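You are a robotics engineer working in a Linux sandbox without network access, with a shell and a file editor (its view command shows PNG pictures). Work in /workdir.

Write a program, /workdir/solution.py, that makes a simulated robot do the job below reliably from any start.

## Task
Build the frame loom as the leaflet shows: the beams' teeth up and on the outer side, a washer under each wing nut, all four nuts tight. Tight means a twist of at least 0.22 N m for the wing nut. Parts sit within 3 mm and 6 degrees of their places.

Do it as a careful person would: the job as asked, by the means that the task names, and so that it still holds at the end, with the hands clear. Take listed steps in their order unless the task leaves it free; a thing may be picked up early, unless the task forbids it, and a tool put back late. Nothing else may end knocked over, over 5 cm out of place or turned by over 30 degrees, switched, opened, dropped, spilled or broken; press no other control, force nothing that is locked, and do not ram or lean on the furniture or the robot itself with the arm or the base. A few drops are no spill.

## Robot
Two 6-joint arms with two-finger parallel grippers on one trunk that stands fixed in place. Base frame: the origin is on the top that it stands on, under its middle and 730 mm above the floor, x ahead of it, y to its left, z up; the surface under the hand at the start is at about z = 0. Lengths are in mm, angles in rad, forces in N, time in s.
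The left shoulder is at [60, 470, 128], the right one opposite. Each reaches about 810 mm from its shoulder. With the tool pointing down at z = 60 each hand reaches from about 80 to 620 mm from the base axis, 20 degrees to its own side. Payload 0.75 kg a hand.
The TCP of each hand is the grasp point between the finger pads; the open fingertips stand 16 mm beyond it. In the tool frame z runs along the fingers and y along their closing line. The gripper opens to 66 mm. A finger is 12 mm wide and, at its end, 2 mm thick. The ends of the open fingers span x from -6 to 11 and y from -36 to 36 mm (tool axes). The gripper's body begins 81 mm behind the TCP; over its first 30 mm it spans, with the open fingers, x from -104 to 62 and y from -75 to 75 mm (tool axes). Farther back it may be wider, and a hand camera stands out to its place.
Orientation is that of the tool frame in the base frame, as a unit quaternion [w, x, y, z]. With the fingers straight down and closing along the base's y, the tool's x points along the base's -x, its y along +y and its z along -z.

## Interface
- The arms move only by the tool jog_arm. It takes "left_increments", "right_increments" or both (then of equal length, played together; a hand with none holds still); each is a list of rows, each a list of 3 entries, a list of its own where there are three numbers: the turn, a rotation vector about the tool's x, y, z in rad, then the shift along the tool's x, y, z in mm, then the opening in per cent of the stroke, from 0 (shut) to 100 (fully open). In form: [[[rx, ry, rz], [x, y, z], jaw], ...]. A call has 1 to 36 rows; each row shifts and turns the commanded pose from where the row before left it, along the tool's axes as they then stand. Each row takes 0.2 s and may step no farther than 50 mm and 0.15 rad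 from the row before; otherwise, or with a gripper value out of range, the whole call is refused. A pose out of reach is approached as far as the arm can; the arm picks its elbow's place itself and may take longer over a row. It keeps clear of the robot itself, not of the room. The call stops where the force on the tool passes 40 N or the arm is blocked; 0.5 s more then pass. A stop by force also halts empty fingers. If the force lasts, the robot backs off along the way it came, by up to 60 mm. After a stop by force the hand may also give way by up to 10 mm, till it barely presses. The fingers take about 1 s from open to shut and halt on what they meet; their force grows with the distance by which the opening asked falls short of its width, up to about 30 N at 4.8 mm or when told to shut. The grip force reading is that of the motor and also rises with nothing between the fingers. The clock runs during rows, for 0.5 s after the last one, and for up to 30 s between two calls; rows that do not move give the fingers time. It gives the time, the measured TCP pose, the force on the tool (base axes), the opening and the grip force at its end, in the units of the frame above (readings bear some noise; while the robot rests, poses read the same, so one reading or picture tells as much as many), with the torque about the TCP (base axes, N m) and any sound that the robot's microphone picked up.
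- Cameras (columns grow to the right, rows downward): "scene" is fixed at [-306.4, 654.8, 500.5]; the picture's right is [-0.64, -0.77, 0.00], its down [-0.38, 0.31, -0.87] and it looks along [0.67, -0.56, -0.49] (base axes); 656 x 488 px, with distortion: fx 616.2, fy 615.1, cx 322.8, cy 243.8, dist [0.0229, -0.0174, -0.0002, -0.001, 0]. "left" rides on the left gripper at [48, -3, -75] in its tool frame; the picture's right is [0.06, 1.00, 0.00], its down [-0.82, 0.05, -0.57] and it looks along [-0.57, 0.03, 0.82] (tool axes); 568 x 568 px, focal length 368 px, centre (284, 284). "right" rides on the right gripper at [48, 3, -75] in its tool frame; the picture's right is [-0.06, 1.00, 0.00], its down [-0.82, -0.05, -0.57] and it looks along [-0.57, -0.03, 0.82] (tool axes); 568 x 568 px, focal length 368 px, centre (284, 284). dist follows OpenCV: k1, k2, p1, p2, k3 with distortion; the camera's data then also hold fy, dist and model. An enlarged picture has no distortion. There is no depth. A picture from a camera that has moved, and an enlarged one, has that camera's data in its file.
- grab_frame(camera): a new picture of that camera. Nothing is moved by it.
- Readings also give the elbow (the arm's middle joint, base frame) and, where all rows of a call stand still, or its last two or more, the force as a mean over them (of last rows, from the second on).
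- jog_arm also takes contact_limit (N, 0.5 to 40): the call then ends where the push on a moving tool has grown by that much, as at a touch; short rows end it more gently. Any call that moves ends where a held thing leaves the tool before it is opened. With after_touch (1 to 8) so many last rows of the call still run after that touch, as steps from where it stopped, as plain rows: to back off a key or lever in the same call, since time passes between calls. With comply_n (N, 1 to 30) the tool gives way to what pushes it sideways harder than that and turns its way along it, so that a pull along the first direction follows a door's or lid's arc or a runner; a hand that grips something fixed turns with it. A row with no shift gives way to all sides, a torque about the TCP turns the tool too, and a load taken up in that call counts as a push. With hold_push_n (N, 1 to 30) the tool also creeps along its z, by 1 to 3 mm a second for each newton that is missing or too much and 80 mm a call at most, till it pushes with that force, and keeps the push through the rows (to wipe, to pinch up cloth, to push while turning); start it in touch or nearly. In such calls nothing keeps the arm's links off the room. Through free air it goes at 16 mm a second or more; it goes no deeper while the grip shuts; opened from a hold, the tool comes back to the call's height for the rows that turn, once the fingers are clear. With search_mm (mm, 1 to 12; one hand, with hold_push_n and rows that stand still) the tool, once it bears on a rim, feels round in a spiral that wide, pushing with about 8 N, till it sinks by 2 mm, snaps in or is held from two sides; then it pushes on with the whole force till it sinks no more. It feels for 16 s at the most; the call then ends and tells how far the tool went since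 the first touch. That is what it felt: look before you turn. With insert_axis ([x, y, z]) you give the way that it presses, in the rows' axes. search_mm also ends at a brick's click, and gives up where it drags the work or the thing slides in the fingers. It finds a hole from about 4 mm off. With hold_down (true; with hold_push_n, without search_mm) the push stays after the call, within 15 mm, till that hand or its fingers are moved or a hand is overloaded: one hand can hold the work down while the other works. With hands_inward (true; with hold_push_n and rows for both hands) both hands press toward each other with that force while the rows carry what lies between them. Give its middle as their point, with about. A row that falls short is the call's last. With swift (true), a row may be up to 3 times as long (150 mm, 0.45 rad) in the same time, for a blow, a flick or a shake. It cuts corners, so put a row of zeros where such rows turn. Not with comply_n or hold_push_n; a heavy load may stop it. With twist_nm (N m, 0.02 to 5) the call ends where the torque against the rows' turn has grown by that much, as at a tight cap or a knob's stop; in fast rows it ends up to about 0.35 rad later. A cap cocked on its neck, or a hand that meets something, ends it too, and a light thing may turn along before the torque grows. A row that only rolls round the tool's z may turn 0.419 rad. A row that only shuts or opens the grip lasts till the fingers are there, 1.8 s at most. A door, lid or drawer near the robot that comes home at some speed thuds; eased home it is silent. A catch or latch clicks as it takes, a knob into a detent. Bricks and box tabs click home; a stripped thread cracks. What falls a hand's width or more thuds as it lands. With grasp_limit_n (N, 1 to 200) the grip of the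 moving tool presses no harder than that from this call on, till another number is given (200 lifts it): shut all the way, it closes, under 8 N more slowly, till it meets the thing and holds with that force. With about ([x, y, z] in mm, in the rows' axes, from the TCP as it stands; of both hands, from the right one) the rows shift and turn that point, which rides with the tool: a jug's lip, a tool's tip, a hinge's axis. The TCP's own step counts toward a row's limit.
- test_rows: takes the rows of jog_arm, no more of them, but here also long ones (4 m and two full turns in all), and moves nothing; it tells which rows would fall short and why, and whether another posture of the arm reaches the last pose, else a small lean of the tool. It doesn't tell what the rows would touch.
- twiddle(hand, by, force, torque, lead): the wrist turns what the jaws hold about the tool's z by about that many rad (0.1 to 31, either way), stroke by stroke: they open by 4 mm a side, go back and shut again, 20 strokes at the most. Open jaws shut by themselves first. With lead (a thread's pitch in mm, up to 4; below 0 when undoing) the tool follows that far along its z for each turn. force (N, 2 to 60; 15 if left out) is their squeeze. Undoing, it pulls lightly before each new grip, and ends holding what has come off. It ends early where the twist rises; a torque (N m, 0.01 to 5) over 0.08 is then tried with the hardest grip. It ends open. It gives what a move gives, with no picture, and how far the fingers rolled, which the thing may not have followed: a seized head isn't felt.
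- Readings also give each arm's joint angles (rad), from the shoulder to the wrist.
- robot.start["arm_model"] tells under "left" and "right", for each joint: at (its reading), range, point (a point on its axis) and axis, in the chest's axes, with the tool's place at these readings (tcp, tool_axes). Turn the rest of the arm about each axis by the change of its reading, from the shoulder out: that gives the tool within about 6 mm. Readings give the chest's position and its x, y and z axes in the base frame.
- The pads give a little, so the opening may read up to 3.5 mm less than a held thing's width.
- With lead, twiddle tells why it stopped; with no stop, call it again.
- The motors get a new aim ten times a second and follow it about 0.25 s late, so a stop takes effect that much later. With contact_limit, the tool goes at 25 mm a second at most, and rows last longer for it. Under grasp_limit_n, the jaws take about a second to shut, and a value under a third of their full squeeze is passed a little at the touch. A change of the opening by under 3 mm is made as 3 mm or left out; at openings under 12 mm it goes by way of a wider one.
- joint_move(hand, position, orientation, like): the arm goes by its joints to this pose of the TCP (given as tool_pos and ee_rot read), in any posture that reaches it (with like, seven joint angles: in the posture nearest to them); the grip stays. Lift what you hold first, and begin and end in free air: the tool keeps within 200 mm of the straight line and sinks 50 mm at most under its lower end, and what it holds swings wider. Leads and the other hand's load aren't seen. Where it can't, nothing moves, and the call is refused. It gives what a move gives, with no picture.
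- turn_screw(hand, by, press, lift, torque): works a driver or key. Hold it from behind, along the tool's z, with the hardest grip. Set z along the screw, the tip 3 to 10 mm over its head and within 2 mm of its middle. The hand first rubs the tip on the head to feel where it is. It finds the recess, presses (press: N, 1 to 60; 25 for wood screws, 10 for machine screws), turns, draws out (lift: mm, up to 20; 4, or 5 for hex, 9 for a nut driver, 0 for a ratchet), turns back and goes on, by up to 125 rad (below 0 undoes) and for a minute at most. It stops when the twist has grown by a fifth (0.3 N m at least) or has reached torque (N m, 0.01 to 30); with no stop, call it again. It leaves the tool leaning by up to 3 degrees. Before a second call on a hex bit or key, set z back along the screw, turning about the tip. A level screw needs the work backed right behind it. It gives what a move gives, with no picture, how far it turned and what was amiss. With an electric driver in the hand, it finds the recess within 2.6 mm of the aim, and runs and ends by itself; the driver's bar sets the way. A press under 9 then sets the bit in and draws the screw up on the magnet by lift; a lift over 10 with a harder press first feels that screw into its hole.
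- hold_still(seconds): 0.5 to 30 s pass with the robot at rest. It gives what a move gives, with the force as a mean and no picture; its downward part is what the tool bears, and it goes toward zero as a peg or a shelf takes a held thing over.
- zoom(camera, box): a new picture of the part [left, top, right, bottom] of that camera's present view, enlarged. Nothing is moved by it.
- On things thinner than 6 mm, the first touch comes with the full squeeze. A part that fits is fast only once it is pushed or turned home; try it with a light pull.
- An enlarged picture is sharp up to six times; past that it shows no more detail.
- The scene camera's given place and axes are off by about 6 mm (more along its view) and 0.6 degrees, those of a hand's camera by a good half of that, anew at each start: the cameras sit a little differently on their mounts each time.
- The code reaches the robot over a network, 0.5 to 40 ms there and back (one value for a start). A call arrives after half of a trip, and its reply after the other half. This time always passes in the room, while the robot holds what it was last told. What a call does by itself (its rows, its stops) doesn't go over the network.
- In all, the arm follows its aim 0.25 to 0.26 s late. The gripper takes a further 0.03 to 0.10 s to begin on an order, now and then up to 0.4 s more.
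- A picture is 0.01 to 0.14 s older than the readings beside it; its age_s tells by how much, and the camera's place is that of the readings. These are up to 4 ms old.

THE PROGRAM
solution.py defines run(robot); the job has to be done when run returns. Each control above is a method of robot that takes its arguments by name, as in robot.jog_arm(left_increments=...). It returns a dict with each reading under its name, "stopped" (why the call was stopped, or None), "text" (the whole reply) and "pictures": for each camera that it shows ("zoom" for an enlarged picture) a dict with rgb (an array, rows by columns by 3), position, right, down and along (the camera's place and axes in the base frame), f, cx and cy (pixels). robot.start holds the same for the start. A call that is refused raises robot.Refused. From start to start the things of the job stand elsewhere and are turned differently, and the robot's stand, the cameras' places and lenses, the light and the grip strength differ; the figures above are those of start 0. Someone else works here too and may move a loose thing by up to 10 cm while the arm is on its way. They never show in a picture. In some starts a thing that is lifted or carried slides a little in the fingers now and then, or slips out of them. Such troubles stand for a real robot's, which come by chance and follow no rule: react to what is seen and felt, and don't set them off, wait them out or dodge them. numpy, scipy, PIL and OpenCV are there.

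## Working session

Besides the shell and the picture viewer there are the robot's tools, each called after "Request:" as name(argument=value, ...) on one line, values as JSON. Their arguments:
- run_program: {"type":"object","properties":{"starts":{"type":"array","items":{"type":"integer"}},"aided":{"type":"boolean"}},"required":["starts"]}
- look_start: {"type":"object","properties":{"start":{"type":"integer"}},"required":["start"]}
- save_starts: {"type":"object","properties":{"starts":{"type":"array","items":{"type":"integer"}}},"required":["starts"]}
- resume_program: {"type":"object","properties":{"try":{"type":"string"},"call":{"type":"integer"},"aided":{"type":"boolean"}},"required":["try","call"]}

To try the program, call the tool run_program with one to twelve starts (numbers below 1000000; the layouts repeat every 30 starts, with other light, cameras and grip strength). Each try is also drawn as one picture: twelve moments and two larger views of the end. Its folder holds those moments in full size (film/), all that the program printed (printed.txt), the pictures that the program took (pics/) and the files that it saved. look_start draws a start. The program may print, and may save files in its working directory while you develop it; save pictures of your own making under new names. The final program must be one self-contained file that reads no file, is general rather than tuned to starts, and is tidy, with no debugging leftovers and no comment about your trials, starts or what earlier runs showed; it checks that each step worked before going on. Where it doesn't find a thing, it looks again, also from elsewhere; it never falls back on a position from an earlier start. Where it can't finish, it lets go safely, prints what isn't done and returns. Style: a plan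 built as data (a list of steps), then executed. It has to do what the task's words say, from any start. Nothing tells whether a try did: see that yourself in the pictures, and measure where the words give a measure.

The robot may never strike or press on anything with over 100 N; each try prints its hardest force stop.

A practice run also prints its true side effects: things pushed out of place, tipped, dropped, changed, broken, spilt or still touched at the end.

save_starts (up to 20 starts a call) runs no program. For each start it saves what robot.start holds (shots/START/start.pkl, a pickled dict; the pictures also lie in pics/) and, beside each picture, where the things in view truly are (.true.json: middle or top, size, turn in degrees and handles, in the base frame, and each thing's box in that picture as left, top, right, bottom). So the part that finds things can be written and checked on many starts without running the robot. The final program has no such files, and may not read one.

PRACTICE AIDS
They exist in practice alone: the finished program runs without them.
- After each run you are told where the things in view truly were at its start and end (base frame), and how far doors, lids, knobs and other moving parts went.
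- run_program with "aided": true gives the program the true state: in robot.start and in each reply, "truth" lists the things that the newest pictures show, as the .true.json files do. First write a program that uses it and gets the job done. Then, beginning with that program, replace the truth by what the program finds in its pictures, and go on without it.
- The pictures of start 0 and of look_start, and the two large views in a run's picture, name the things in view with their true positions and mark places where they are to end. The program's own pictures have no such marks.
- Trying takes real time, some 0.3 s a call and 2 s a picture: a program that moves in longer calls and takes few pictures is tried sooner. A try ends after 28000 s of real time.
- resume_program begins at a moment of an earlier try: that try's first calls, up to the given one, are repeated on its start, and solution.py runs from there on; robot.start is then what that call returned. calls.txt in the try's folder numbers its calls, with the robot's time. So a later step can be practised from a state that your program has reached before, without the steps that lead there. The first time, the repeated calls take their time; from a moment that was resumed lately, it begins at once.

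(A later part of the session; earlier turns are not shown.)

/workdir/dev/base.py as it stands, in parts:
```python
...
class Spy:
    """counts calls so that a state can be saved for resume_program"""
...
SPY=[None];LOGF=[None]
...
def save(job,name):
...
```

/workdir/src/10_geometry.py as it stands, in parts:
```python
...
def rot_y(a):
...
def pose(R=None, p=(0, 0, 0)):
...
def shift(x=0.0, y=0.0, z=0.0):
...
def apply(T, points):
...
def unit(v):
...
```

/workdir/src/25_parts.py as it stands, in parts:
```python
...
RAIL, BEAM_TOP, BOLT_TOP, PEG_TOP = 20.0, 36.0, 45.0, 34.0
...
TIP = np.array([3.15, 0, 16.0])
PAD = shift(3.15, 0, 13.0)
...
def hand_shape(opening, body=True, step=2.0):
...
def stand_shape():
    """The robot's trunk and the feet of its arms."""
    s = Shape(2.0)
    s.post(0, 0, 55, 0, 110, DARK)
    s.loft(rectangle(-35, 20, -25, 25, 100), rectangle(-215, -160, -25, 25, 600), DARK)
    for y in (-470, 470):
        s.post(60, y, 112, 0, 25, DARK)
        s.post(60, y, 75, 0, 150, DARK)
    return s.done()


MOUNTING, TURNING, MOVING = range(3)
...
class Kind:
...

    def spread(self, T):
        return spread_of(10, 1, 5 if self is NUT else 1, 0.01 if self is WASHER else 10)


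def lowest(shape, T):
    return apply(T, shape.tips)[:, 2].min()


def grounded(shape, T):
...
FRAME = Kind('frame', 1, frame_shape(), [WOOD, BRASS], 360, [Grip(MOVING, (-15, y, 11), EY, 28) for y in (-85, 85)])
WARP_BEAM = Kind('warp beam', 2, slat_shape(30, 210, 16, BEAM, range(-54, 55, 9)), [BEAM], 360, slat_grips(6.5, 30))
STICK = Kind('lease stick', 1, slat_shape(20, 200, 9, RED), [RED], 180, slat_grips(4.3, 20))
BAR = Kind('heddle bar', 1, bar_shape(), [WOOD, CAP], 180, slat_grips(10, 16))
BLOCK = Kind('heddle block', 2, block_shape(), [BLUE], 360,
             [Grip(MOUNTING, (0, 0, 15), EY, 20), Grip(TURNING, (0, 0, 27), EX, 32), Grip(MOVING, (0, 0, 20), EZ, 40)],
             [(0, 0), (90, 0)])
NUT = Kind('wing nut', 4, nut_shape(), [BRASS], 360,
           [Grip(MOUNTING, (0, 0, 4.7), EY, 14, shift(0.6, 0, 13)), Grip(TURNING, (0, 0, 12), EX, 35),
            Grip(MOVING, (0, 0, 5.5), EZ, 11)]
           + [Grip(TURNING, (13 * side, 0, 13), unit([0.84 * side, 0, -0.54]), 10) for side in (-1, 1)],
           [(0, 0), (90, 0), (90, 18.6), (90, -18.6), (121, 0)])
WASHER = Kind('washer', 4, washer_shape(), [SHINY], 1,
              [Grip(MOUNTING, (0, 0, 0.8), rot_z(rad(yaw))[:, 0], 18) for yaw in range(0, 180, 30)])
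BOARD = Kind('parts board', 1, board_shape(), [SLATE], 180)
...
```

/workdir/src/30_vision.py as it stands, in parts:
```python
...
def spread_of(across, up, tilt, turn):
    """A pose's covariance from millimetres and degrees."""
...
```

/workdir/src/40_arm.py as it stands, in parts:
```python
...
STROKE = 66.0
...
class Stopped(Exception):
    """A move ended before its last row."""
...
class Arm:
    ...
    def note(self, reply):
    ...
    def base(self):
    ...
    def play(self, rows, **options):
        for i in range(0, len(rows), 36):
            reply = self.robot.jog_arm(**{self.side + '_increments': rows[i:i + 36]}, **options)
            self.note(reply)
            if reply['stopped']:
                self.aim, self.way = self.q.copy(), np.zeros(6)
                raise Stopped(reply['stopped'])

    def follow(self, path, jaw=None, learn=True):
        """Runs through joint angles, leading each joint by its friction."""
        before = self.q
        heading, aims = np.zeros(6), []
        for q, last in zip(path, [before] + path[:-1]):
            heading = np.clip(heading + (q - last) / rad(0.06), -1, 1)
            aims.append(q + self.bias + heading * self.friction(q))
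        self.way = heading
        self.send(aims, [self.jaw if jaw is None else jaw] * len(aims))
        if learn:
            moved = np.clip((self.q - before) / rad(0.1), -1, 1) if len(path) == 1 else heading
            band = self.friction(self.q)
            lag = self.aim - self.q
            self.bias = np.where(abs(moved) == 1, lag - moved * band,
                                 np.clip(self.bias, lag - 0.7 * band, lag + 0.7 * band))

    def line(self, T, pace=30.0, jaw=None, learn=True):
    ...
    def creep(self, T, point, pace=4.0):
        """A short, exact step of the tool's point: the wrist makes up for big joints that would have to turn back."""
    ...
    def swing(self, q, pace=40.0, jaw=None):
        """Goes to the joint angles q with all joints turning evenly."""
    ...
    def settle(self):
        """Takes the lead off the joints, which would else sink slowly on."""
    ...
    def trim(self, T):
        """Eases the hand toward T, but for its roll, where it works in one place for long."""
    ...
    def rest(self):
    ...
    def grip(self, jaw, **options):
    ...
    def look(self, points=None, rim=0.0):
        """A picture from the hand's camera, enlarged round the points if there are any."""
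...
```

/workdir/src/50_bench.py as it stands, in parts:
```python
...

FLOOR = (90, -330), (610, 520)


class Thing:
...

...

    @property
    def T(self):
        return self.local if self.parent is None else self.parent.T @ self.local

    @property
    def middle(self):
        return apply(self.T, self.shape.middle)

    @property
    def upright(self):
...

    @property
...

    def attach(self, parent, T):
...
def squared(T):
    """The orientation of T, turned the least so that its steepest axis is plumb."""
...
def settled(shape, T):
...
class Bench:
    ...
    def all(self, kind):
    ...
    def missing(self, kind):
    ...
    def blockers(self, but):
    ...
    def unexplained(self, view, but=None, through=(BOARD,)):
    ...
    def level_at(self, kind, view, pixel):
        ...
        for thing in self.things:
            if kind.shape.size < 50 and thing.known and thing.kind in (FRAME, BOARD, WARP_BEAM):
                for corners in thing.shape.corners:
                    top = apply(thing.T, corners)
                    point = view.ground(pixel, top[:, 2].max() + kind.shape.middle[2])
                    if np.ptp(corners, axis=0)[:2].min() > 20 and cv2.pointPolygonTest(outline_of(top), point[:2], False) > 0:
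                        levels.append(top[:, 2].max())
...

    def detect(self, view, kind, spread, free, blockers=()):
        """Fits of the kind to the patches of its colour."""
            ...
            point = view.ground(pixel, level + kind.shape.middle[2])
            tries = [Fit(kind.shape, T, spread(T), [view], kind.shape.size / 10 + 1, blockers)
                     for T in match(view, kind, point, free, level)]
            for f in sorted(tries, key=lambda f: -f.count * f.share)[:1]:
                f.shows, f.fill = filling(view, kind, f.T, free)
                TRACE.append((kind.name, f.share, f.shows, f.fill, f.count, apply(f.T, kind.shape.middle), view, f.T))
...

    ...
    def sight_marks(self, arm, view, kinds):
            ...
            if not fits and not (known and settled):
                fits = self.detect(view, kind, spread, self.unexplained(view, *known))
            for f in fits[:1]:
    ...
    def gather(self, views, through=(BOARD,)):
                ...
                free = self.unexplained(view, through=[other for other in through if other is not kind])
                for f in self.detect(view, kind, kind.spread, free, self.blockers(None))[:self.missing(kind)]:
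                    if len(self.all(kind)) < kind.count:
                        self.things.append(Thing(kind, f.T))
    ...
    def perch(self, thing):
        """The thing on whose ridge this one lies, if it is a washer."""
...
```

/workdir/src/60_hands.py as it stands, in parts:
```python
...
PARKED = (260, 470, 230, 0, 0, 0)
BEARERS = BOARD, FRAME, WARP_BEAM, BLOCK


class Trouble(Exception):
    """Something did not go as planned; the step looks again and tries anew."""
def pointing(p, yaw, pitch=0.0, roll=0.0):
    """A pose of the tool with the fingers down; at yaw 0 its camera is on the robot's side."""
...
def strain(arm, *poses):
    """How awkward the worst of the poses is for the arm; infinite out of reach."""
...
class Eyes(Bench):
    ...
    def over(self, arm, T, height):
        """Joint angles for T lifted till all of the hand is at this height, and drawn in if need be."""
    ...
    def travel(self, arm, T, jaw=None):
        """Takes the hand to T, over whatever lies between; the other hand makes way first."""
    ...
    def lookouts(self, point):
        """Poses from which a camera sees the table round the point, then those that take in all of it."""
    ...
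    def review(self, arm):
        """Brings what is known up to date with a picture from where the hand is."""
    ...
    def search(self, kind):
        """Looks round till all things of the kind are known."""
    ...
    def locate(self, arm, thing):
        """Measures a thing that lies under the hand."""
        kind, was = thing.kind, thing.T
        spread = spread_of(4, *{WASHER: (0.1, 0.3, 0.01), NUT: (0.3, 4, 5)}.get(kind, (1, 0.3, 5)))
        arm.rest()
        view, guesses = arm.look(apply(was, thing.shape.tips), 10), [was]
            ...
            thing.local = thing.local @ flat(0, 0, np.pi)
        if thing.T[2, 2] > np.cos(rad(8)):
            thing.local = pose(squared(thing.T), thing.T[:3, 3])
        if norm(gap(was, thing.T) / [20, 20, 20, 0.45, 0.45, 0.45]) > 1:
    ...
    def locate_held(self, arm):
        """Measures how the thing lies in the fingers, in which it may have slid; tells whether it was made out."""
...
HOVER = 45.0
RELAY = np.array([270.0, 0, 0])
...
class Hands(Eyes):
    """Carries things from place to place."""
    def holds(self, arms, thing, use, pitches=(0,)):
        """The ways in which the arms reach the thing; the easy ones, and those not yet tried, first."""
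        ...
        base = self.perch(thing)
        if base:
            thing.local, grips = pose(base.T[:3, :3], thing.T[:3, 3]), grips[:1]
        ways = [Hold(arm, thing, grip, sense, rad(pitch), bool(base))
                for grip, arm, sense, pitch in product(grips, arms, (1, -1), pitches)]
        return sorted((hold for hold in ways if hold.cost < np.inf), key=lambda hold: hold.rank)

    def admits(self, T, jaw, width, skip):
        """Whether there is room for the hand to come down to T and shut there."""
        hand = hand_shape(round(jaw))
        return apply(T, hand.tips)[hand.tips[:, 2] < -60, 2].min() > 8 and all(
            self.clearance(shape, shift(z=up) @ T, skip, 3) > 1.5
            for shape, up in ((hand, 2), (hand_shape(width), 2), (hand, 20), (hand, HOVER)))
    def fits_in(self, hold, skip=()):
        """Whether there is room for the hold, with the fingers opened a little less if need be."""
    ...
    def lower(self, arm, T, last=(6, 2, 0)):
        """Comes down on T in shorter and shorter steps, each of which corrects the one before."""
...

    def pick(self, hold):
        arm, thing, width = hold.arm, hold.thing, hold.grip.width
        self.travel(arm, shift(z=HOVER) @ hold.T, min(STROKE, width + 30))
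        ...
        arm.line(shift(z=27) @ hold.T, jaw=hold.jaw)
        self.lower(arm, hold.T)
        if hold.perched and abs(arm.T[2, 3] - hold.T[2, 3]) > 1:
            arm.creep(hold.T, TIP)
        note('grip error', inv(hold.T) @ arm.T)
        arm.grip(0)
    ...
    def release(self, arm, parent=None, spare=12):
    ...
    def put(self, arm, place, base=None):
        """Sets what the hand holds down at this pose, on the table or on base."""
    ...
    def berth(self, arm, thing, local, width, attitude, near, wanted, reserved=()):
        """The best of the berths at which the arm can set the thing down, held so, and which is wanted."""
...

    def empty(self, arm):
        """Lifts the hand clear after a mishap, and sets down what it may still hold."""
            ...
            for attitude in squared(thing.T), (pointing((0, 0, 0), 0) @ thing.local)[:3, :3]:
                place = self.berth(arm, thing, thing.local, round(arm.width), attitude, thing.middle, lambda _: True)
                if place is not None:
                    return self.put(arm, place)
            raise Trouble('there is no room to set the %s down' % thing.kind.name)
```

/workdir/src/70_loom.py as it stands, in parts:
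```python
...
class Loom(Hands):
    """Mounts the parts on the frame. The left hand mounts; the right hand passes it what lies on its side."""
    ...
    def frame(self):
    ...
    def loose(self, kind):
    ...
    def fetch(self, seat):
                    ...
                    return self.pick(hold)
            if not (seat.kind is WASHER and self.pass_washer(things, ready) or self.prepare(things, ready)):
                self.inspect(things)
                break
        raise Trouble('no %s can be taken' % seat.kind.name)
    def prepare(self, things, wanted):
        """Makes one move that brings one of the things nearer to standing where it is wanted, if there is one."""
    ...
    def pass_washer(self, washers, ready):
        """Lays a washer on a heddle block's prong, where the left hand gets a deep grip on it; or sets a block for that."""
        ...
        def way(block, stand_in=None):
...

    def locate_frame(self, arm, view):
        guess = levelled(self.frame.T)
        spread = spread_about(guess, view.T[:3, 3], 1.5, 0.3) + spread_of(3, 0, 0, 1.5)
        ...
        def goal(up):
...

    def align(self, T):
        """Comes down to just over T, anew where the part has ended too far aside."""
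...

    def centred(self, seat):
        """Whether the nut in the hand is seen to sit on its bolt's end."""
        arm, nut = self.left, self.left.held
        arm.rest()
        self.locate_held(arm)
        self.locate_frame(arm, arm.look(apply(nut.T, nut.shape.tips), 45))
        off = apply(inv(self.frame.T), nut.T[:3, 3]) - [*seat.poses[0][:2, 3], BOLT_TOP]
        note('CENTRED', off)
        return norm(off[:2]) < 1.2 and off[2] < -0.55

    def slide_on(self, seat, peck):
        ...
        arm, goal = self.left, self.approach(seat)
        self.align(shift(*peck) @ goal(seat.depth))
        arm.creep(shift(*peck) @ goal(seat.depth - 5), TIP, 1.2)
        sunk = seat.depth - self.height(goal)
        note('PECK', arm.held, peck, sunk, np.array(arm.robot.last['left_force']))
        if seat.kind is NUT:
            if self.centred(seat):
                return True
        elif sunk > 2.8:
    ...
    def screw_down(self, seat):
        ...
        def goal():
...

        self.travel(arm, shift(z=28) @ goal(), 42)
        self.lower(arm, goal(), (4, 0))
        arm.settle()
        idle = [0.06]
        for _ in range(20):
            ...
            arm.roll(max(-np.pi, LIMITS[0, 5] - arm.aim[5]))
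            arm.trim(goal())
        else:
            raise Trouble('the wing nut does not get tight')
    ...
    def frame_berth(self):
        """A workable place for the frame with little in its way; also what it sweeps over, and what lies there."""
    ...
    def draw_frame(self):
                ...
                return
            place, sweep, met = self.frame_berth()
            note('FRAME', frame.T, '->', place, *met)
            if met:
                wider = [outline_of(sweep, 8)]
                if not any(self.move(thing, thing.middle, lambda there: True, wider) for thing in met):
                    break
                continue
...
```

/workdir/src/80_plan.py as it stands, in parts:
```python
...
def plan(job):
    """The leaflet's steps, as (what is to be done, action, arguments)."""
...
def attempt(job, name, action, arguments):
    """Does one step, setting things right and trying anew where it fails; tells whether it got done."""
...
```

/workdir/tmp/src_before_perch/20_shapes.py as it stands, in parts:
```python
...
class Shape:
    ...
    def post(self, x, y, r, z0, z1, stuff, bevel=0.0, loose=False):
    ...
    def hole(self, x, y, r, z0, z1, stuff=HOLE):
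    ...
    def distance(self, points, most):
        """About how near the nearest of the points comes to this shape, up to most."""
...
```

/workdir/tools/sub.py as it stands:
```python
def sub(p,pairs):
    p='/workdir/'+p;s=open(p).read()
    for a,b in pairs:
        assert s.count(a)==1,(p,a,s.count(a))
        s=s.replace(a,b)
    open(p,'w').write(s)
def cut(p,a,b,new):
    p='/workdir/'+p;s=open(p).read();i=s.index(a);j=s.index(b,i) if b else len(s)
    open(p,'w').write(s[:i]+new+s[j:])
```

```bash
cd /workdir; grep -v "creep\|travel\|TWIST" runs/024_start4/log.txt | awk '/STEP wing nut 4/,/STEP lease/' | tail -62 | cut -c1-150; grep -v "creep\|travel\|TWIST" runs/024_start23/log.txt | awk '/STEP wing nut 4/,/STEP lease/' | tail -34 | cut -c1-150
```

```text
898 t1247 opening 33.60 35
903 t1250 fit wing nut share 0.82 225 [0.68 -0.05 0.48 -0.33 -5.36 -0.77]
903 t1250 in hand (-8.2 -0.4 8.6|-69.1 68.7 -68.4)
909 t1257 STAND wing nut right 36.00 16.00 grip 1 [236.49 -55.67 7.00] -> (207.5 -6.0 1.9|12.6 12.6 89.4)
912 t1266 fit wing nut share 0.82 188 [-1.83 -1.11 -0.15 16.44 -8.54 0.13]
917 t1272 grip error (-0.3 -0.0 -0.6|-0.5 -0.1 0.2)
918 t1273 opening 0.00 35
920 t1275 TROUBLE wing nut 4 the fingers missed the wing nut 
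923 t1278 STAND wing nut right -36.00 18.02 grip 1 [234.71 -56.70 6.43] -> (212.8 -6.0 2.1|11.4 -15.5 -70.6)
926 t1284 fit wing nut share 0.90 200 [-6.40 11.05 -7.08 -29.97 -88.21 21.57]
926 t1284 TROUBLE wing nut 4 the wing nut does not lie as it seemed to 
933 t1298 fit wing nut share 0.80 231 [0.72 -0.81 0.40 -0.65 1.17 -179.83]
938 t1304 grip error (-0.2 -1.1 -0.4|0.3 0.1 -0.1)
939 t1305 opening 13.00 14
943 t1314 fit wing nut share 0.91 224 [-0.05 -0.09 0.23 -0.31 -0.23 -0.04]
943 t1314 in hand (-0.6 0.1 16.4|179.9 0.0 0.3)
944 t1314 fit frame share 0.98 130 [0.03 0.39 0.96 0.14 0.02 0.03]
949 t1320 ALIGN 0.52
950 t1322 PECK wing nut (0, 0) 1.57 [2.70 -4.90 1.10]
952 t1323 fit wing nut share 0.91 218 [-0.06 -0.32 -0.10 -1.28 0.25 0.09]
952 t1323 in hand (-0.3 0.1 16.5|179.9 -0.1 -1.7)
953 t1323 fit frame share 0.99 193 [-0.14 -0.05 -0.53 -0.27 -0.02 -0.04]
953 t1323 CENTRED [0.04 0.04 -1.84]
959 t1330 fit frame share 0.97 90 [-0.43 -0.25 0.38 0.16 -0.02 -0.07]
960 t1330 fit wing nut share 0.80 234 [-0.02 -0.07 0.02 0.89 0.01 0.00]
960 t1330 CONFIRM wing nut True (0.1 -0.0 0.0|-0.2 0.9 0.0) 42.77
968 t1347 STROKE [-2.74 -1.61 37.83] -133.23 13.70 0.06
973 t1357 STROKE [-0.66 -2.65 40.52] -133.02 11.00 0.11
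978 t1367 STROKE [0.13 -1.31 41.63] -133.07 31.40 0.05
978 t1367 TROUBLE wing nut 4 the fingers missed the wing nut on its bolt 
983 t1371 fit frame share 0.92 197 [0.49 -3.84 -0.78 0.07 -0.19 -1.04]
984 t1371 fit wing nut share 0.71 213 [0.02 0.27 -0.01 0.09 0.84 0.04]
984 t1371 CONFIRM wing nut True (-0.1 0.3 -0.0|-0.3 0.8 0.0) 42.73
992 t1382 STROKE [0.36 -0.39 44.05] -27.95 13.20 0.06
997 t1392 STROKE [1.15 -0.76 40.61] -27.78 13.00 0.05
1002 t1400 STROKE [0.88 -1.57 37.10] -27.61 15.80 0.08
1002 t1400 TROUBLE wing nut 4 the fingers missed the wing nut on its bolt 
1007 t1404 fit frame share 0.93 144 [-1.29 -0.30 0.65 0.02 0.23 -0.49]
1008 t1404 fit wing nut share 0.74 215 [-0.24 0.22 0.07 0.25 1.50 -0.01]
1008 t1404 CONFIRM wing nut True (-0.3 0.2 0.1|0.1 1.5 -0.0) 41.20
1016 t1413 STROKE [0.86 -6.58 40.93] -49.10 8.40 0.06
1016 t1413 TROUBLE wing nut 4 the fingers missed the wing nut on its bolt 
1021 t1416 fit frame share 0.97 86 [1.36 -1.06 -0.68 -0.11 -0.02 0.31]
1022 t1416 fit wing nut share 0.83 230 [-0.16 0.13 0.01 -0.21 0.76 0.00]
1022 t1416 CONFIRM wing nut True (-0.2 0.1 0.0|-0.3 0.7 0.0) 41.47
1028 t1424 STROKE [-0.26 -0.67 40.14] -49.98 13.00 0.06
1033 t1433 STROKE [-0.95 -1.91 39.53] -49.83 13.00 0.08
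1037 t1441 STROKE [-0.51 -0.20 42.25] -49.63 13.00 0.08
1042 t1451 STROKE [0.24 -0.93 41.54] -49.59 12.20 0.07
1046 t1459 STROKE [-0.03 -0.18 41.24] -49.52 12.20 0.08
1051 t1468 STROKE [-0.12 -0.20 40.94] -49.85 12.20 0.07
1056 t1477 STROKE [-0.60 0.10 40.44] -49.67 12.20 0.05
1060 t1486 STROKE [-0.64 0.11 42.55] -49.84 12.20 0.07
1064 t1490 fit frame share 0.94 141 [0.35 0.77 0.61 0.05 -0.17 -0.08]
1066 t1491 fit frame share 1.00 137 [0.04 0.33 0.02 -0.03 0.03 -0.03]
1068 t1492 fit frame share 0.99 139 [-0.21 -0.23 0.19 -0.01 0.11 0.06]
1070 t1493 fit frame share 0.98 139 [0.31 -0.23 0.15 -0.01 0.07 -0.04]
1076 t1497 fit frame share 0.98 160 [0.01 0.33 -0.61 0.02 -0.22 0.01]
1077 t1497 fit wing nut share 0.72 218 [0.20 0.22 0.02 0.86 -0.36 -0.01]
1077 t1497 CONFIRM wing nut True (0.3 -0.0 0.0|0.3 -0.9 -0.0) 37.94
1077 t1497 SAVED 11 cpu 35 rss 193
1077 t1497 STEP lease stick
856 t1191 fit wing nut share 0.94 227 [-0.30 -0.28 -0.13 -0.54 1.31 -0.22]
856 t1191 in hand (1.7 0.3 17.4|178.6 0.7 -2.5)
857 t1191 fit frame share 1.00 79 [-0.00 0.13 -0.45 -0.05 -0.12 -0.08]
857 t1191 CENTRED [0.11 -0.14 -0.76]
863 t1198 fit frame share 1.00 146 [-0.55 -0.28 0.51 0.08 -0.24 0.08]
864 t1198 fit wing nut share 0.88 260 [0.27 0.08 0.15 1.21 -0.08 0.01]
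864 t1198 CONFIRM wing nut True (0.2 -0.2 0.2|0.7 -1.0 0.0) 43.50
871 t1210 STROKE [0.27 0.58 41.11] -107.55 12.90 0.06
876 t1220 STROKE [0.03 0.81 40.91] -107.09 12.90 0.05
881 t1228 STROKE [0.30 -0.23 38.43] -106.80 12.90 0.05
886 t1238 STROKE [-0.18 -0.61 38.53] -107.26 12.70 0.07
891 t1247 STROKE [-0.39 -0.71 38.32] -106.97 12.00 0.04
896 t1256 STROKE [0.40 -0.17 39.32] -106.96 12.00 0.10
901 t1265 STROKE [-0.08 -0.11 39.92] -107.42 12.00 0.08
905 t1274 STROKE [0.43 -0.01 42.43] -107.18 12.20 0.07
910 t1283 STROKE [1.22 0.53 43.73] -107.28 12.00 0.08
915 t1293 STROKE [-0.31 -0.09 44.02] -107.21 12.00 0.05
920 t1302 STROKE [-0.05 0.29 43.82] -107.37 12.00 0.09
925 t1312 STROKE [1.69 0.52 47.44] -107.21 2.30 0.09
925 t1312 TROUBLE wing nut 4 the fingers missed the wing nut on its bolt 
930 t1316 fit frame share 0.96 109 [0.39 -0.27 -0.41 -0.09 0.27 -0.46]
931 t1316 fit wing nut share 0.88 251 [-0.16 -0.23 0.05 -0.82 0.69 0.00]
931 t1316 CONFIRM wing nut True (-0.3 0.0 0.0|0.1 1.1 0.0) 38.47
937 t1323 STROKE [1.79 1.17 41.04] -111.55 12.90 0.06
941 t1326 fit frame share 0.94 100 [1.05 -1.28 0.25 0.04 0.06 0.29]
943 t1327 fit frame share 1.00 122 [0.02 0.08 0.07 0.03 0.01 0.06]
945 t1328 fit frame share 1.00 112 [0.02 0.08 0.07 0.01 -0.01 -0.06]
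947 t1329 fit frame share 0.97 116 [-0.12 -0.34 0.17 -0.02 -0.08 0.06]
949 t1330 fit frame share 1.00 135 [-0.28 -0.02 0.42 0.13 -0.03 0.08]
955 t1334 fit frame share 0.89 156 [-0.13 0.79 -0.06 0.01 0.15 -0.29]
956 t1334 fit wing nut share 0.73 220 [-0.30 0.05 -0.04 -0.73 1.07 0.01]
956 t1334 CONFIRM wing nut True (-0.3 0.1 -0.0|-0.3 1.3 0.0) 37.94
956 t1334 SAVED 11 cpu 30 rss 192
956 t1334 STEP lease stick
```

```bash
cd /workdir; python3 - <<'E'
import glob,re,numpy as np
Z=[]
for r in sorted(glob.glob('runs/02[34]_*')):
    seq=[]
    for l in open(r+'/log.txt'):
        m=re.search(r'STROKE \[(.*?)\] \S+ (\S+) (\S+)',l)
        if m: x=list(map(float,m.group(1).split()));seq.append(x+[float(m.group(2))]);Z.append(seq[-1])
        if 'CONFIRM wing' in l and seq:
            if r.endswith(('0','16','19','2','7')): print(r[-7:],' '.join('%.0f'%s[2] for s in seq),'| lat',' '.join('%.0f'%np.hypot(*s[:2]) for s in seq))
            seq=[]
Z=np.array(Z);print(len(Z),np.percentile(Z[:,2],[1,5,25,50,75,95,99]),np.percentile(np.hypot(Z[:,0],Z[:,1]),[50,90,99]))
E
```

```text
_start0 42 42 41 42 42 41 42 42 42 42 42 42 | lat 1 2 2 2 1 0 1 1 0 1 1 1
_start0 40 40 40 41 41 42 41 42 42 42 42 42 | lat 1 1 1 1 1 1 1 0 1 0 0 0
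_start0 41 40 40 41 41 41 41 41 41 42 42 42 | lat 1 1 1 1 1 0 1 0 1 0 0 1
_start0 40 39 41 42 41 41 41 42 42 42 43 42 | lat 1 1 2 1 1 1 1 1 0 2 2 0
start16 42 42 42 42 42 42 42 42 41 42 42 42 | lat 0 0 1 1 1 0 0 0 1 0 1 1
start16 42 42 41 41 41 41 42 42 42 42 42 42 | lat 2 1 0 1 1 1 1 1 1 0 0 1
start16 41 40 41 41 41 41 42 42 42 42 43 42 | lat 1 2 2 1 1 1 2 1 2 0 1 1
start16 42 40 45 44 41 41 42 41 42 42 42 42 | lat 1 3 1 2 1 1 1 0 0 0 1 0
start19 42 41 41 41 41 41 42 42 42 42 42 42 | lat 2 2 1 1 0 1 0 0 0 0 1 1
start19 42 42 42 41 41 42 42 42 42 42 42 42 | lat 1 1 1 1 1 1 1 0 0 0 0 0
start19 42 42 41 41 41 41 41 42 42 42 42 42 | lat 1 0 0 1 1 2 0 1 1 1 1 1
start19 42 41 41 41 41 43 40 41 41 42 42 44 | lat 3 2 3 2 1 1 2 1 1 0 0 1
_start2 42 42 41 42 42 41 42 42 42 42 42 42 | lat 0 2 1 0 0 0 0 0 0 0 0 0
_start2 41 41 41 41 42 42 42 42 42 42 42 42 | lat 1 2 2 1 1 2 1 0 1 1 0 0
_start2 41 42 42 42 42 42 42 42 42 42 42 42 | lat 1 0 0 0 1 0 1 1 1 1 1 1
_start2 41 42 42 41 40 41 42 42 42 41 43 43 | lat 1 1 2 1 1 1 1 0 2 1 0 1
_start7 42 42 42 42 42 42 42 42 42 42 42 42 | lat 1 3 1 0 0 1 1 1 1 0 1 0
_start7 41 41 41 42 42 42 42 42 42 42 42 42 | lat 2 2 1 1 1 1 1 1 0 1 1 1
_start7 43 42 42 42 41 42 42 42 41 41 42 42 | lat 1 1 2 1 1 0 1 1 1 1 1 1
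_start7 42 43 43 43 43 42 40 41 42 41 42 41 | lat 1 1 1 1 1 2 1 2 3 1 1 1
580 [38.8691 40.299  41.33   41.78   42.16   42.7915 44.3177] [0.77440282 1.6406158  3.21693725]
```

```bash
cd /workdir; python3 - <<'E'
exec(open('/workdir/tools/sub.py').read())
sub('src/25_parts.py',[("s.post(60, y, 75, 0, 150, DARK)","s.post(60, y, 97, 0, 170, DARK)")])
sub('src/40_arm.py',[("""            if reply['stopped']:
                self.aim, self.way = self.q.copy(), np.zeros(6)
                raise Stopped(reply['stopped'])
""","""            short = [text for key, text in reply.items() if 'out of reach' in key]
            if reply['stopped'] or short:
                self.aim, self.way = self.q.copy(), np.zeros(6)
                raise Stopped(reply['stopped'] or 'the hand fell short in ' + short[0])
"""),
("""            self.bias = np.where(abs(moved) == 1, lag - moved * band,
                                 np.clip(self.bias, lag - 0.7 * band, lag + 0.7 * band))
""","""            self.bias = np.where(abs(moved) == 1, lag - moved * band,
                                 np.clip(self.bias, lag - 0.7 * band, lag + 0.7 * band)).clip(-0.05, 0.05)
""")])
sub('src/50_bench.py',[("""            if kind.shape.size < 50 and thing.known and thing.kind in (FRAME, BOARD, WARP_BEAM):
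""","""            if kind.shape.size < 50 and thing.known and thing.upright and thing.kind in BEARERS and thing.kind is not kind:
"""),
("np.ptp(corners, axis=0)[:2].min() > 20 and","np.ptp(corners, axis=0)[:2].min() > 19 and"),
("FLOOR = (90, -330), (610, 520)\n","FLOOR = (90, -330), (610, 520)\nBEARERS = BOARD, FRAME, WARP_BEAM, BLOCK\n")])
sub('src/60_hands.py',[("BEARERS = BOARD, FRAME, WARP_BEAM, BLOCK\n",""),
("""    def pick(self, hold):
""","""    def align(self, arm, T, last, points, aside, up=np.inf):
        \"\"\"Comes down on T, anew while these points of the hand end too far aside, or too high or low.\"\"\"
        for tried in range(4):
            if tried:
                arm.line(shift(z=21) @ T, 10)
            self.lower(arm, T, last)
            miss = apply(arm.T, points) - apply(T, points) - last[-1] * EZ
            note('ALIGN', norm(miss[:, :2], axis=1).max(), miss[:, 2].mean())
            if norm(miss[:, :2], axis=1).max() < aside and abs(miss[:, 2].mean()) < up:
                break

    def pick(self, hold):
"""),
("""        self.lower(arm, hold.T)
        if hold.perched and abs(arm.T[2, 3] - hold.T[2, 3]) > 1:
            arm.creep(hold.T, TIP)
""","""        self.align(arm, hold.T, (6, 2, 0), [TIP], 2.5, 1.5 if hold.perched else np.inf)
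"""),
("""        if base:
            on_base = inv(base.T) @ place
            self.locate(arm, base)
            place = base.T @ on_base
        T = place @ inv(thing.local)
        self.lower(arm, shift(z=max(0, -lowest(hand_shape(round(arm.width)), T)) - 1.2) @ T, (4, 0))
        self.release(arm)
        thing.attach(None, place if base else settled(thing.shape, place))
""","""        if base:
            on_base = inv(base.T) @ place
            self.locate(arm, base)
            place = base.T @ on_base
            self.align(arm, place @ inv(thing.local), (6, 2, -0.5), [TIP], 1.1, 1.8)
        else:
            T = place @ inv(thing.local)
            self.lower(arm, shift(z=max(0, -lowest(hand_shape(round(arm.width)), T)) - 1.2) @ T, (4, 0))
        self.release(arm)
        thing.attach(None, place if base else settled(thing.shape, thing.T))
""")])
cut('src/70_loom.py',"    def align(self, T):","    def centred(self, seat):","")
sub('src/70_loom.py',[('''"""Whether the nut in the hand is seen to sit on its bolt's end."""
        arm, nut = self.left, self.left.held
        arm.rest()
        self.locate_held(arm)
        self.locate_frame(arm, arm.look(apply(nut.T, nut.shape.tips), 45))
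        off = apply(inv(self.frame.T), nut.T[:3, 3]) - [*seat.poses[0][:2, 3], BOLT_TOP]
        note('CENTRED', off)
        return norm(off[:2]) < 1.2 and off[2] < -0.55
''','''"""Whether the nut or washer in the hand is seen to have the bolt's end in its hole."""
        arm, thing = self.left, self.left.held
        arm.rest()
        self.locate_held(arm)
        self.locate_frame(arm, arm.look(apply(thing.T, thing.shape.tips), 45))
        off = apply(inv(self.frame.T), thing.T[:3, 3]) - [*seat.poses[0][:2, 3], BOLT_TOP]
        note('CENTRED', off)
        return norm(off[:2]) < 1.2 and off[2] < (-0.55 if seat.kind is NUT else -1.4)
'''),
("""        self.align(shift(*peck) @ goal(seat.depth))
""","""        foot = apply(arm.held.local, arm.held.shape.tips * [1, 1, 0])
        self.align(arm, shift(*peck) @ goal(seat.depth), (7.5, 4.5, 2.3), foot, 0.9)
"""),
("""        if seat.kind is NUT:
            if self.centred(seat):
""","""        if seat.kind is NUT or seat.kind is WASHER and 1 < sunk <= 2.8:
            if self.centred(seat):
"""),
("""            arm.trim(goal())
""","""            if norm(apply(arm.T, TIP) - apply(goal(), TIP)) < 3.2:
                arm.trim(goal())
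            else:
                descend()
"""),
("""        self.travel(arm, shift(z=28) @ goal(), 42)
        self.lower(arm, goal(), (4, 0))
        arm.settle()
""","""        def descend():
            self.align(arm, goal(), (4, 0), [TIP], 2.5, 2.5)
            arm.settle()

        self.travel(arm, shift(z=28) @ goal(), 42)
        descend()
"""),
("""            place, sweep, met = self.frame_berth()
""","""            place, sweep, met = self.frame_berth()
            if not met:
                self.travel(arm, next(T for owner, T in self.lookouts(place[:3, 3]) if owner is arm), STROKE)
                self.review(arm)
                place, sweep, met = self.frame_berth()
"""),
("""            if not (seat.kind is WASHER and self.pass_washer(things, ready) or self.prepare(things, ready)):
""","""            if not (seat.kind is WASHER and self.pass_washer(things, ready) or self.prepare(things, ready)
                    or any(map(self.tip_off, things))):
"""),
("""    def locate_frame(self, arm, view):
""","""    def tip_off(self, thing):
        \"\"\"Tilts the heddle block on which the thing has come to lie, so that it slides off; tells whether it did.\"\"\"
        under = [block for block in self.loose(BLOCK) if block is not thing and not self.perch(thing)
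                 and block.shape.distance(apply(inv(block.T), [thing.middle]), 9) < 9]
        for block in under:
            for hold in self.holds(self.arms, block, TURNING, (-29, 29)):
                raised = shift(z=10) @ hold.T
                tilted = raised @ PAD @ pose(rot_y(-2.2 * hold.pitch)) @ inv(PAD)
                if (strain(hold.arm, tilted) < 2 and self.fits_in(hold, [thing])
                        and self.admits(tilted, 32, 32, [block, thing])):
                    note('TIP', thing, block.middle)
                    thing.lost = True
                    self.pick(hold)
                    for T in raised, tilted, shift(z=HOVER) @ raised:
                        hold.arm.line(T)
                    self.empty(hold.arm, block.middle + 70 * unit(RELAY - block.middle))
                    return True
        return False

    def locate_frame(self, arm, view):
""")])
sub('src/60_hands.py',[("def empty(self, arm):","def empty(self, arm, near=None):"),
("""                place = self.berth(arm, thing, thing.local, round(arm.width), attitude, thing.middle, lambda _: True)
""","""                place = self.berth(arm, thing, thing.local, round(arm.width), attitude,
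                                   thing.middle if near is None else near, lambda _: True)
""")])
E
grep -n "def clearance" -A14 src/50_bench.py | head -5; sed -i 's/    def search(s,k): LOG.append(.SEARCH.)/&\n    def review(s,a): pass/' dev/fake.py; (python3 dev/fake.py $(seq 0 14) > tmp/f1.txt &  python3 dev/fake.py $(seq 15 29) > tmp/f2.txt; wait); cat tmp/f1.txt tmp/f2.txt | cut -c1-210
```

```text
95:    def clearance(self, shape, T, skip=(), most=15.0):
96-        """How near the shape at T comes to the things, up to most."""
97-        centre, skin = apply(T, shape.middle), None
98-        for thing in self.things:
99-            if thing in skip or norm(thing.middle - centre) > shape.size + thing.shape.size + most:
0 4s 490 F:-50,130,0 M:beaml F:-50,130,0 p p p p S:nutr36/22/3 S:nutr36/22/4 S:nutr-36/15/1 S:nutr36/22/3 M:blockr
1 4s 455 F:-50,80,0 M:blockl F:-50,80,0 M:beaml p p p p S:nutl-36/15/1 S:nutr-36/22/3 S:nutr36/22/4
2 5s 533 F:-80,100,0 M:blockl F:-80,100,0 M:stickl F:-80,100,0 M:blockl p p p p S:nutr-36/15/1 S:nutr36/22/4 S:nutr36/22/3 S:nutr36/15/1 M:blockr
3 5s 492 F:-70,40,-12 M:blockl F:-70,40,-12 M:stickl F:-70,40,-12 p p p p S:nutr36/15/1 S:nutr36/22/4 S:nutr36/22/4 S:nutr-36/22/4
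4 5s 508 F:-60,50,-12 M:stickl F:-60,50,-12 M:blockr p p p p S:nutr36/22/4 S:nutr36/22/3 S:nutr36/15/1 S:nutr-36/22/3 M:blockr
5 6s 530 F:-50,80,0 M:beaml F:-50,80,0 M:blockr p p p p S:nutr36/22/4 S:nutr-36/22/4 S:nutr36/15/1 M:nutl S:nutr-36/15/1 M:blockr
6 6s 501 F:-70,30,24 M:blockr p p p p S:nutl-36/15/1 S:nutr36/16/1 S:nutr36/22/3 S:nutr36/22/3 M:blockr
7 4s 472 F:-60,80,0 M:beaml F:-60,80,0 p p p p S:nutl-36/15/1 S:nutr-36/22/3 S:nutr-36/22/4 S:nutr-36/22/4
8 5s 492 F:-60,100,0 M:blockr p p p p S:nutr-36/22/4 S:nutr36/22/4 M:nutr S:nutr-36/22/3 M:stickl M:blockr
9 5s 469 F:-70,100,0 M:beaml F:-70,100,0 M:stickl F:-70,100,0 M:nutl F:-70,100,0 p p p p S:nutl36/15/1 S:nutr-36/22/4 S:nutr-36/15/1
10 5s 468 F:-70,80,-12 M:stickl F:-70,80,-12 M:nutl F:-70,80,-12 p p p p S:nutr-36/22/3 S:nutr36/22/3 M:nutl S:nutr-36/22/3
11 4s 497 F:-70,80,-12 M:blockr p p p p S:nutr-36/22/4 S:nutr36/22/3 S:nutr-36/22/3 S:nutr36/22/4 M:blockr
12 5s 510 F:-70,70,-12 M:stickl F:-70,70,-12 p p p p S:nutr29/22/1 S:nutr36/16/1 S:nutr36/22/4 M:nutr S:nutr36/15/1 M:blockr
13 5s 527 F:-70,90,-12 M:stickl F:-70,90,-12 M:blockr p p p p S:nutr36/22/4 S:nutr-36/22/4 S:nutr-36/15/1 M:nutl S:nutl-36/15/1 M:blockr
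14 4s 468 F:-60,0,-12 M:blockl F:-60,0,-12 p p p S:nutl-36/22/4 S:nutr-36/22/4 S:nutr36/22/4 S:nutr36/15/1 M:blockl
15 5s 510 F:-10,10,12 M:blockr p p p p S:nutr-36/22/3 S:nutr-36/22/4 S:nutr36/22/4 D:nutr S:nutr-36/22/3 M:blockr
16 5s 508 F:-60,0,12 M:stickl F:-60,0,12 p p p p S:nutr36/22/3 S:nutr-36/22/3 S:nutr36/22/4 D:nutr S:nutr-29/22/1 M:blockl
17 6s 509 F:-130,20,24 M:blockl F:-130,20,24 M:stickl F:-130,20,24 p p p p S:nutl-36/15/1 S:nutr36/22/3 S:nutr36/22/4 M:nutr S:nutr36/15/1
18 5s 492 F:-50,120,0 M:beaml F:-50,120,0 M:blockl F:-50,120,0 p p p p S:nutl-36/22/4 S:nutr-36/22/3 S:nutr-36/22/4 S:nutr-36/22/4
19 5s 543 F:-70,70,-12 M:beaml F:-70,70,-12 M:blockr p p p p S:nutr36/22/4 S:nutr36/22/4 M:nutr S:nutl-36/22/4 M:nutr S:nutr36/22/3 M:blockr
20 4s 490 F:-50,110,0 M:stickl F:-50,110,0 p p p p S:nutr36/22/4 S:nutl-36/22/3 S:nutr-36/22/4 S:nutr36/22/3 M:blockl
21 4s 494 F:-80,80,-12 M:stickl F:-80,80,-12 M:beaml M:blockr p p p p S:nutr36/22/3 S:nutr36/22/3 S:nutr-36/22/4 M:blockr
22 5s 528 F:-60,100,-12 M:nutl F:-60,100,-12 p p p p S:nutl36/22/4 S:nutr36/22/3 S:nutr36/22/3 M:nutr S:nutr36/22/4 M:blockl M:blockr
23 5s 494 F:-40,30,0 M:blockr p p p p S:nutl-36/22/3 S:nutr-29/22/1 S:nutr-36/22/3 S:nutr36/22/3 M:blockr
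24 5s 532 F:-70,90,-12 M:nutl F:-70,90,-12 M:blockr p p p p S:nutr36/22/3 S:nutl-36/22/3 S:nutr36/15/1 S:nutr36/22/3 M:stickl M:blockr
25 6s 567 F:-90,110,-12 M:blockl F:-90,110,-12 M:nutl F:-90,110,-12 M:blockl p p p p S:nutr29/22/1 S:nutr36/15/1 S:nutr36/15/1 M:nutr S:nutr-36/22/3 M:stickl M:blockr
26 4s 494 F:-70,70,-12 M:nutl F:-70,70,-12 p p p p S:nutl36/22/3 S:nutr36/22/4 S:nutr-36/22/4 S:nutr36/22/4 M:blockr
27 4s 489 F:-60,110,0 M:beaml F:-60,110,0 p p p p S:nutl-36/22/3 S:nutl-36/15/1 S:nutr-36/22/4 S:nutr36/15/1 M:blockr
28 4s 492 F:-80,80,-12 M:stickl F:-80,80,-12 p p p p S:nutr36/22/3 S:nutr36/22/4 S:nutr36/16/1 S:nutr-36/22/3 M:blockr
29 6s 555 F:-50,110,0 M:barl F:-50,110,0 M:stickl F:-50,110,0 M:nutl F:-50,110,0 p p p p S:nutl36/22/4 S:nutl-36/22/3 S:nutr-36/22/3 S:nutr36/15/1 M:blockl M:blockr
```

```bash
cd /workdir; python3 - <<'E'
exec(open('/workdir/tools/sub.py').read())
cut('src/60_hands.py',"    def empty(self, arm, near=None):",None,'''    def set_aside(self, arm, near):
        thing = arm.held
        for attitude in squared(thing.T), (pointing((0, 0, 0), 0) @ thing.local)[:3, :3]:
            place = self.berth(arm, thing, thing.local, round(arm.width), attitude, near, lambda _: True)
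            if place is not None:
                return self.put(arm, place)
        raise Trouble('there is no room to set the %s down' % thing.kind.name)

    def empty(self, arm):
        """Lifts the hand clear after a mishap, and sets down what it may still hold."""
        thing = arm.held
        arm.settle()
        if thing and (thing.kind is FRAME or abs(arm.opening - arm.width) > 5):
            thing.attach(None, grounded(thing.shape, thing.T))
            arm.held, thing.lost = None, True
        if not arm.held:
            arm.grip(np.clip(arm.opening + 12, 26, STROKE))
        above = self.over(arm, arm.T, min(lowest(hand_shape(STROKE), arm.T) + 40, 75))
        arm.swing(arm.q - 0.15 * np.eye(6)[1] if above is None else above, 15)
        if arm.held:
            self.set_aside(arm, thing.middle)
''') if False else None
s=open('src/60_hands.py').read();i=s.index("    def empty(self, arm, near=None):")
s=s[:i]+'''    def set_aside(self, arm, near):
        thing = arm.held
        for attitude in squared(thing.T), (pointing((0, 0, 0), 0) @ thing.local)[:3, :3]:
            place = self.berth(arm, thing, thing.local, round(arm.width), attitude, near, lambda _: True)
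            if place is not None:
                return self.put(arm, place)
        raise Trouble('there is no room to set the %s down' % thing.kind.name)

    def empty(self, arm):
        """Lifts the hand clear after a mishap, and sets down what it may still hold."""
        thing = arm.held
        arm.settle()
        if thing and (thing.kind is FRAME or abs(arm.opening - arm.width) > 5):
            thing.attach(None, grounded(thing.shape, thing.T))
            arm.held, thing.lost = None, True
        if not arm.held:
            arm.grip(np.clip(arm.opening + 12, 26, STROKE))
        above = self.over(arm, arm.T, min(lowest(hand_shape(STROKE), arm.T) + 40, 75))
        arm.swing(arm.q - 0.15 * np.eye(6)[1] if above is None else above, 15)
        if arm.held:
            self.set_aside(arm, thing.middle)
'''
open('src/60_hands.py','w').write(s)
sub('src/70_loom.py',[("self.empty(hold.arm, block.middle + 70 * unit(RELAY - block.middle))","self.set_aside(hold.arm, block.middle + 70 * unit(RELAY - block.middle))")])
sub('src/25_parts.py',[("""    def spread(self, T):
        return spread_of(10, 1, 5 if self is NUT else 1, 0.01 if self is WASHER else 10)
""","""    def spread(self, T):
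        \"\"\"How a thing may lie that rests on a level face.\"\"\"
        return spread_of(10, 1, 5 if self is NUT else 1, 0.01 if self is WASHER else 10)

    def propped(self, T):
        \"\"\"How a thing may lie that has fallen on to something.\"\"\"
        return spread_of(10, 12, 10, 0.01 if self is WASHER else 10)
""")])
sub('src/50_bench.py',[("""                for f in self.detect(view, kind, kind.spread, free, self.blockers(None))[:self.missing(kind)]:
""","""                spreads = [kind.spread] + [kind.propped] * (kind.shape.size > 30 and any(t.lost for t in self.all(kind)))
                for f in self.detect(view, kind, spreads, free, self.blockers(None))[:self.missing(kind)]:
"""),
("def detect(self, view, kind, spread, free, blockers=()):","def detect(self, view, kind, spreads, free, blockers=()):"),
("""            tries = [Fit(kind.shape, T, spread(T), [view], kind.shape.size / 10 + 1, blockers)
                     for T in match(view, kind, point, free, level)]
            for f in sorted(tries, key=lambda f: -f.count * f.share)[:1]:
""","""            tries = [(0.85 ** i, Fit(kind.shape, T, spread(T), [view], kind.shape.size / 10 + 1 + 4 * i, blockers))
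                     for T in match(view, kind, point, free, level) for i, spread in enumerate(spreads)]
            for _, f in sorted(tries, key=lambda way: -way[0] * way[1].count * way[1].share)[:1]:
"""),
("fits = self.detect(view, kind, spread, self.unexplained(view, *known))","fits = self.detect(view, kind, [spread], self.unexplained(view, *known))"),
("""    @property
    def known(self):
""","""    @property
    def propped(self):
        \"\"\"Whether a big thing lies other than flat on the table.\"\"\"
        lift = apply(self.T, self.shape.tips) - apply(settled(self.shape, self.T), self.shape.tips)
        return self.shape.size > 30 and abs(lift[:, 2]).max() > 5

    @property
    def known(self):
""")])
sub('src/60_hands.py',[("""        spread = spread_of(4, *{WASHER: (0.1, 0.3, 0.01), NUT: (0.3, 4, 5)}.get(kind, (1, 0.3, 5)))
""","""        usual = (3, 4, 5) if thing.propped else (1, 0.3, 5)
        spread = spread_of(4, *{WASHER: (0.1, 0.3, 0.01), NUT: (0.3, 4, 5)}.get(kind, usual))
"""),
("        if thing.T[2, 2] > np.cos(rad(8)):\n","        if thing.T[2, 2] > np.cos(rad(8)) and not thing.propped:\n")])
E
cat > dev/chaos.py <<'E'
exec(open('/workdir/dev/base.py').read())
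DROP={WARP_BEAM:2,STICK:2,BAR:2,BLOCK:2}
SKIP=('washer','wing nut')
def run(robot):
    rng=np.random.default_rng(int(abs(robot.start['left_tool_pos'][0]*1000+robot.start['right_tool_pos'][1]*10)))
    pick,follow=Hands.pick,Arm.follow;B={}
    def pick2(s,hold):
        pick(s,hold);k=hold.thing.kind;B.clear()
        if DROP.get(k,0)>0 and rng.random()<0.7: B['n']=int(rng.integers(4,17))
    def follow2(a,path,jaw=None,learn=True):
        if a.held and 'n' in B:
            if len(path)>=B['n']:
                follow(a,path[:B.pop('n')],jaw,learn);DROP[a.held.kind]-=1;note('CHAOS',a.held,a.held.T)
                a.grip(min(STROKE,a.opening+12));raise Stopped('chaos')
            B['n']-=len(path)
        follow(a,path,jaw,learn)
    Hands.pick,Arm.follow=pick2,follow2
    robot=SPY[0]=Spy(robot)
    job=Loom(robot);job.done=0;attempt(job,'survey',job.survey,[]);save(job,'0')
    for i,st in enumerate(plan(job)):
        if st[0].startswith(SKIP): continue
        note('STEP',st[0])
        if not attempt(job,*st): print('FAILED',st[0]);break
        job.done=i+1;save(job,str(i+1))
    attempt(job,'free',job.recover,[]);attempt(job,'retire',job.retire,[])
E
cp dev/chaos.py solution.py; python3 dev/fake.py 1 17; python3 dev/t28.py 1 10
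```

```text
1 4s 455 F:-50,80,0 M:blockl F:-50,80,0 M:beaml p p p p S:nutl-36/15/1 S:nutr-36/22/3 S:nutr36/22/4
17 7s 509 F:-130,20,24 M:blockl F:-130,20,24 M:stickl F:-130,20,24 p p p p S:nutl-36/15/1 S:nutr36/22/3 S:nutr36/22/4 M:nutr S:nutr36/15/1Traceback (most recent call last):
  File "/workdir/dev/t28.py", line 15, in <module>
    b,A,V,truth=prepare(st,False);t=time.time();TRACE.clear();b.find_leaflet(V);b.gather(V);print(st,'%.1fs'%(time.time()-t),end=' ')
                                                                                ~~~~~~~~^^^
  File "/workdir/src/50_bench.py", line 225, in gather
    spreads = [kind.spread] + [kind.propped] * (kind.shape.size > 30 and any(t.lost for t in self.all(kind)))
                              ~~~~~~~~~~~~~~~^~~~~~~~~~~~~~~~~~~~~~~~~~~~~~~~~~~~~~~~~~~~~~~~~~~~~~~~~~~~~~~~
TypeError: can't multiply sequence by non-int of type 'numpy.bool'
```

```bash
cd /workdir; python3 - <<'E'
exec(open('/workdir/tools/sub.py').read())
sub('src/50_bench.py',[("""                spreads = [kind.spread] + [kind.propped] * (kind.shape.size > 30 and any(t.lost for t in self.all(kind)))
""","""                fallen = kind.shape.size > 30 and any(thing.lost for thing in self.all(kind))
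                spreads = [kind.spread, kind.propped] if fallen else [kind.spread]
""")])
E
python3 dev/t28.py 1 10
```

```text
1 2.3s fra -6 1 0 /0; sti -6 1 0 /0; bar -5 2 0 /0; boa -5 1 0 /0; lea -25 1 2 /90; bea -5 0 0 /0; bea -5 1 -1 /0; blo -5 0 0 /0; blo -6 1 0 /-180; nut -6 0 0 /-2; nut -6 1 0 /-7; nut -4 0 0 /35; nut -5 4 0 /97; was -5 0 0 /-90; was -6 -1 0 /-90; was -6 -1 0 /-90; was -6 -1 0 /-90; MISSING []
10 2.9s fra 3 0 0 /0; sti 4 0 0 /180; bar 4 1 0 /180; boa 1 -1 0 /-1; lea 609 22 135 /1; bea 4 0 0 /0; bea 4 0 0 /-1; blo 3 0 0 /-180; blo 3 0 0 /180; nut 3 -1 0 /1; nut 3 -1 0 /-2; nut 1 -2 -1 /52; nut 3 0 0 /-1; was 3 -2 0 /-95; was 3 -1 0 /-95; was 3 -1 0 /-95; was 3 -1 0 /-95; MISSING []
```

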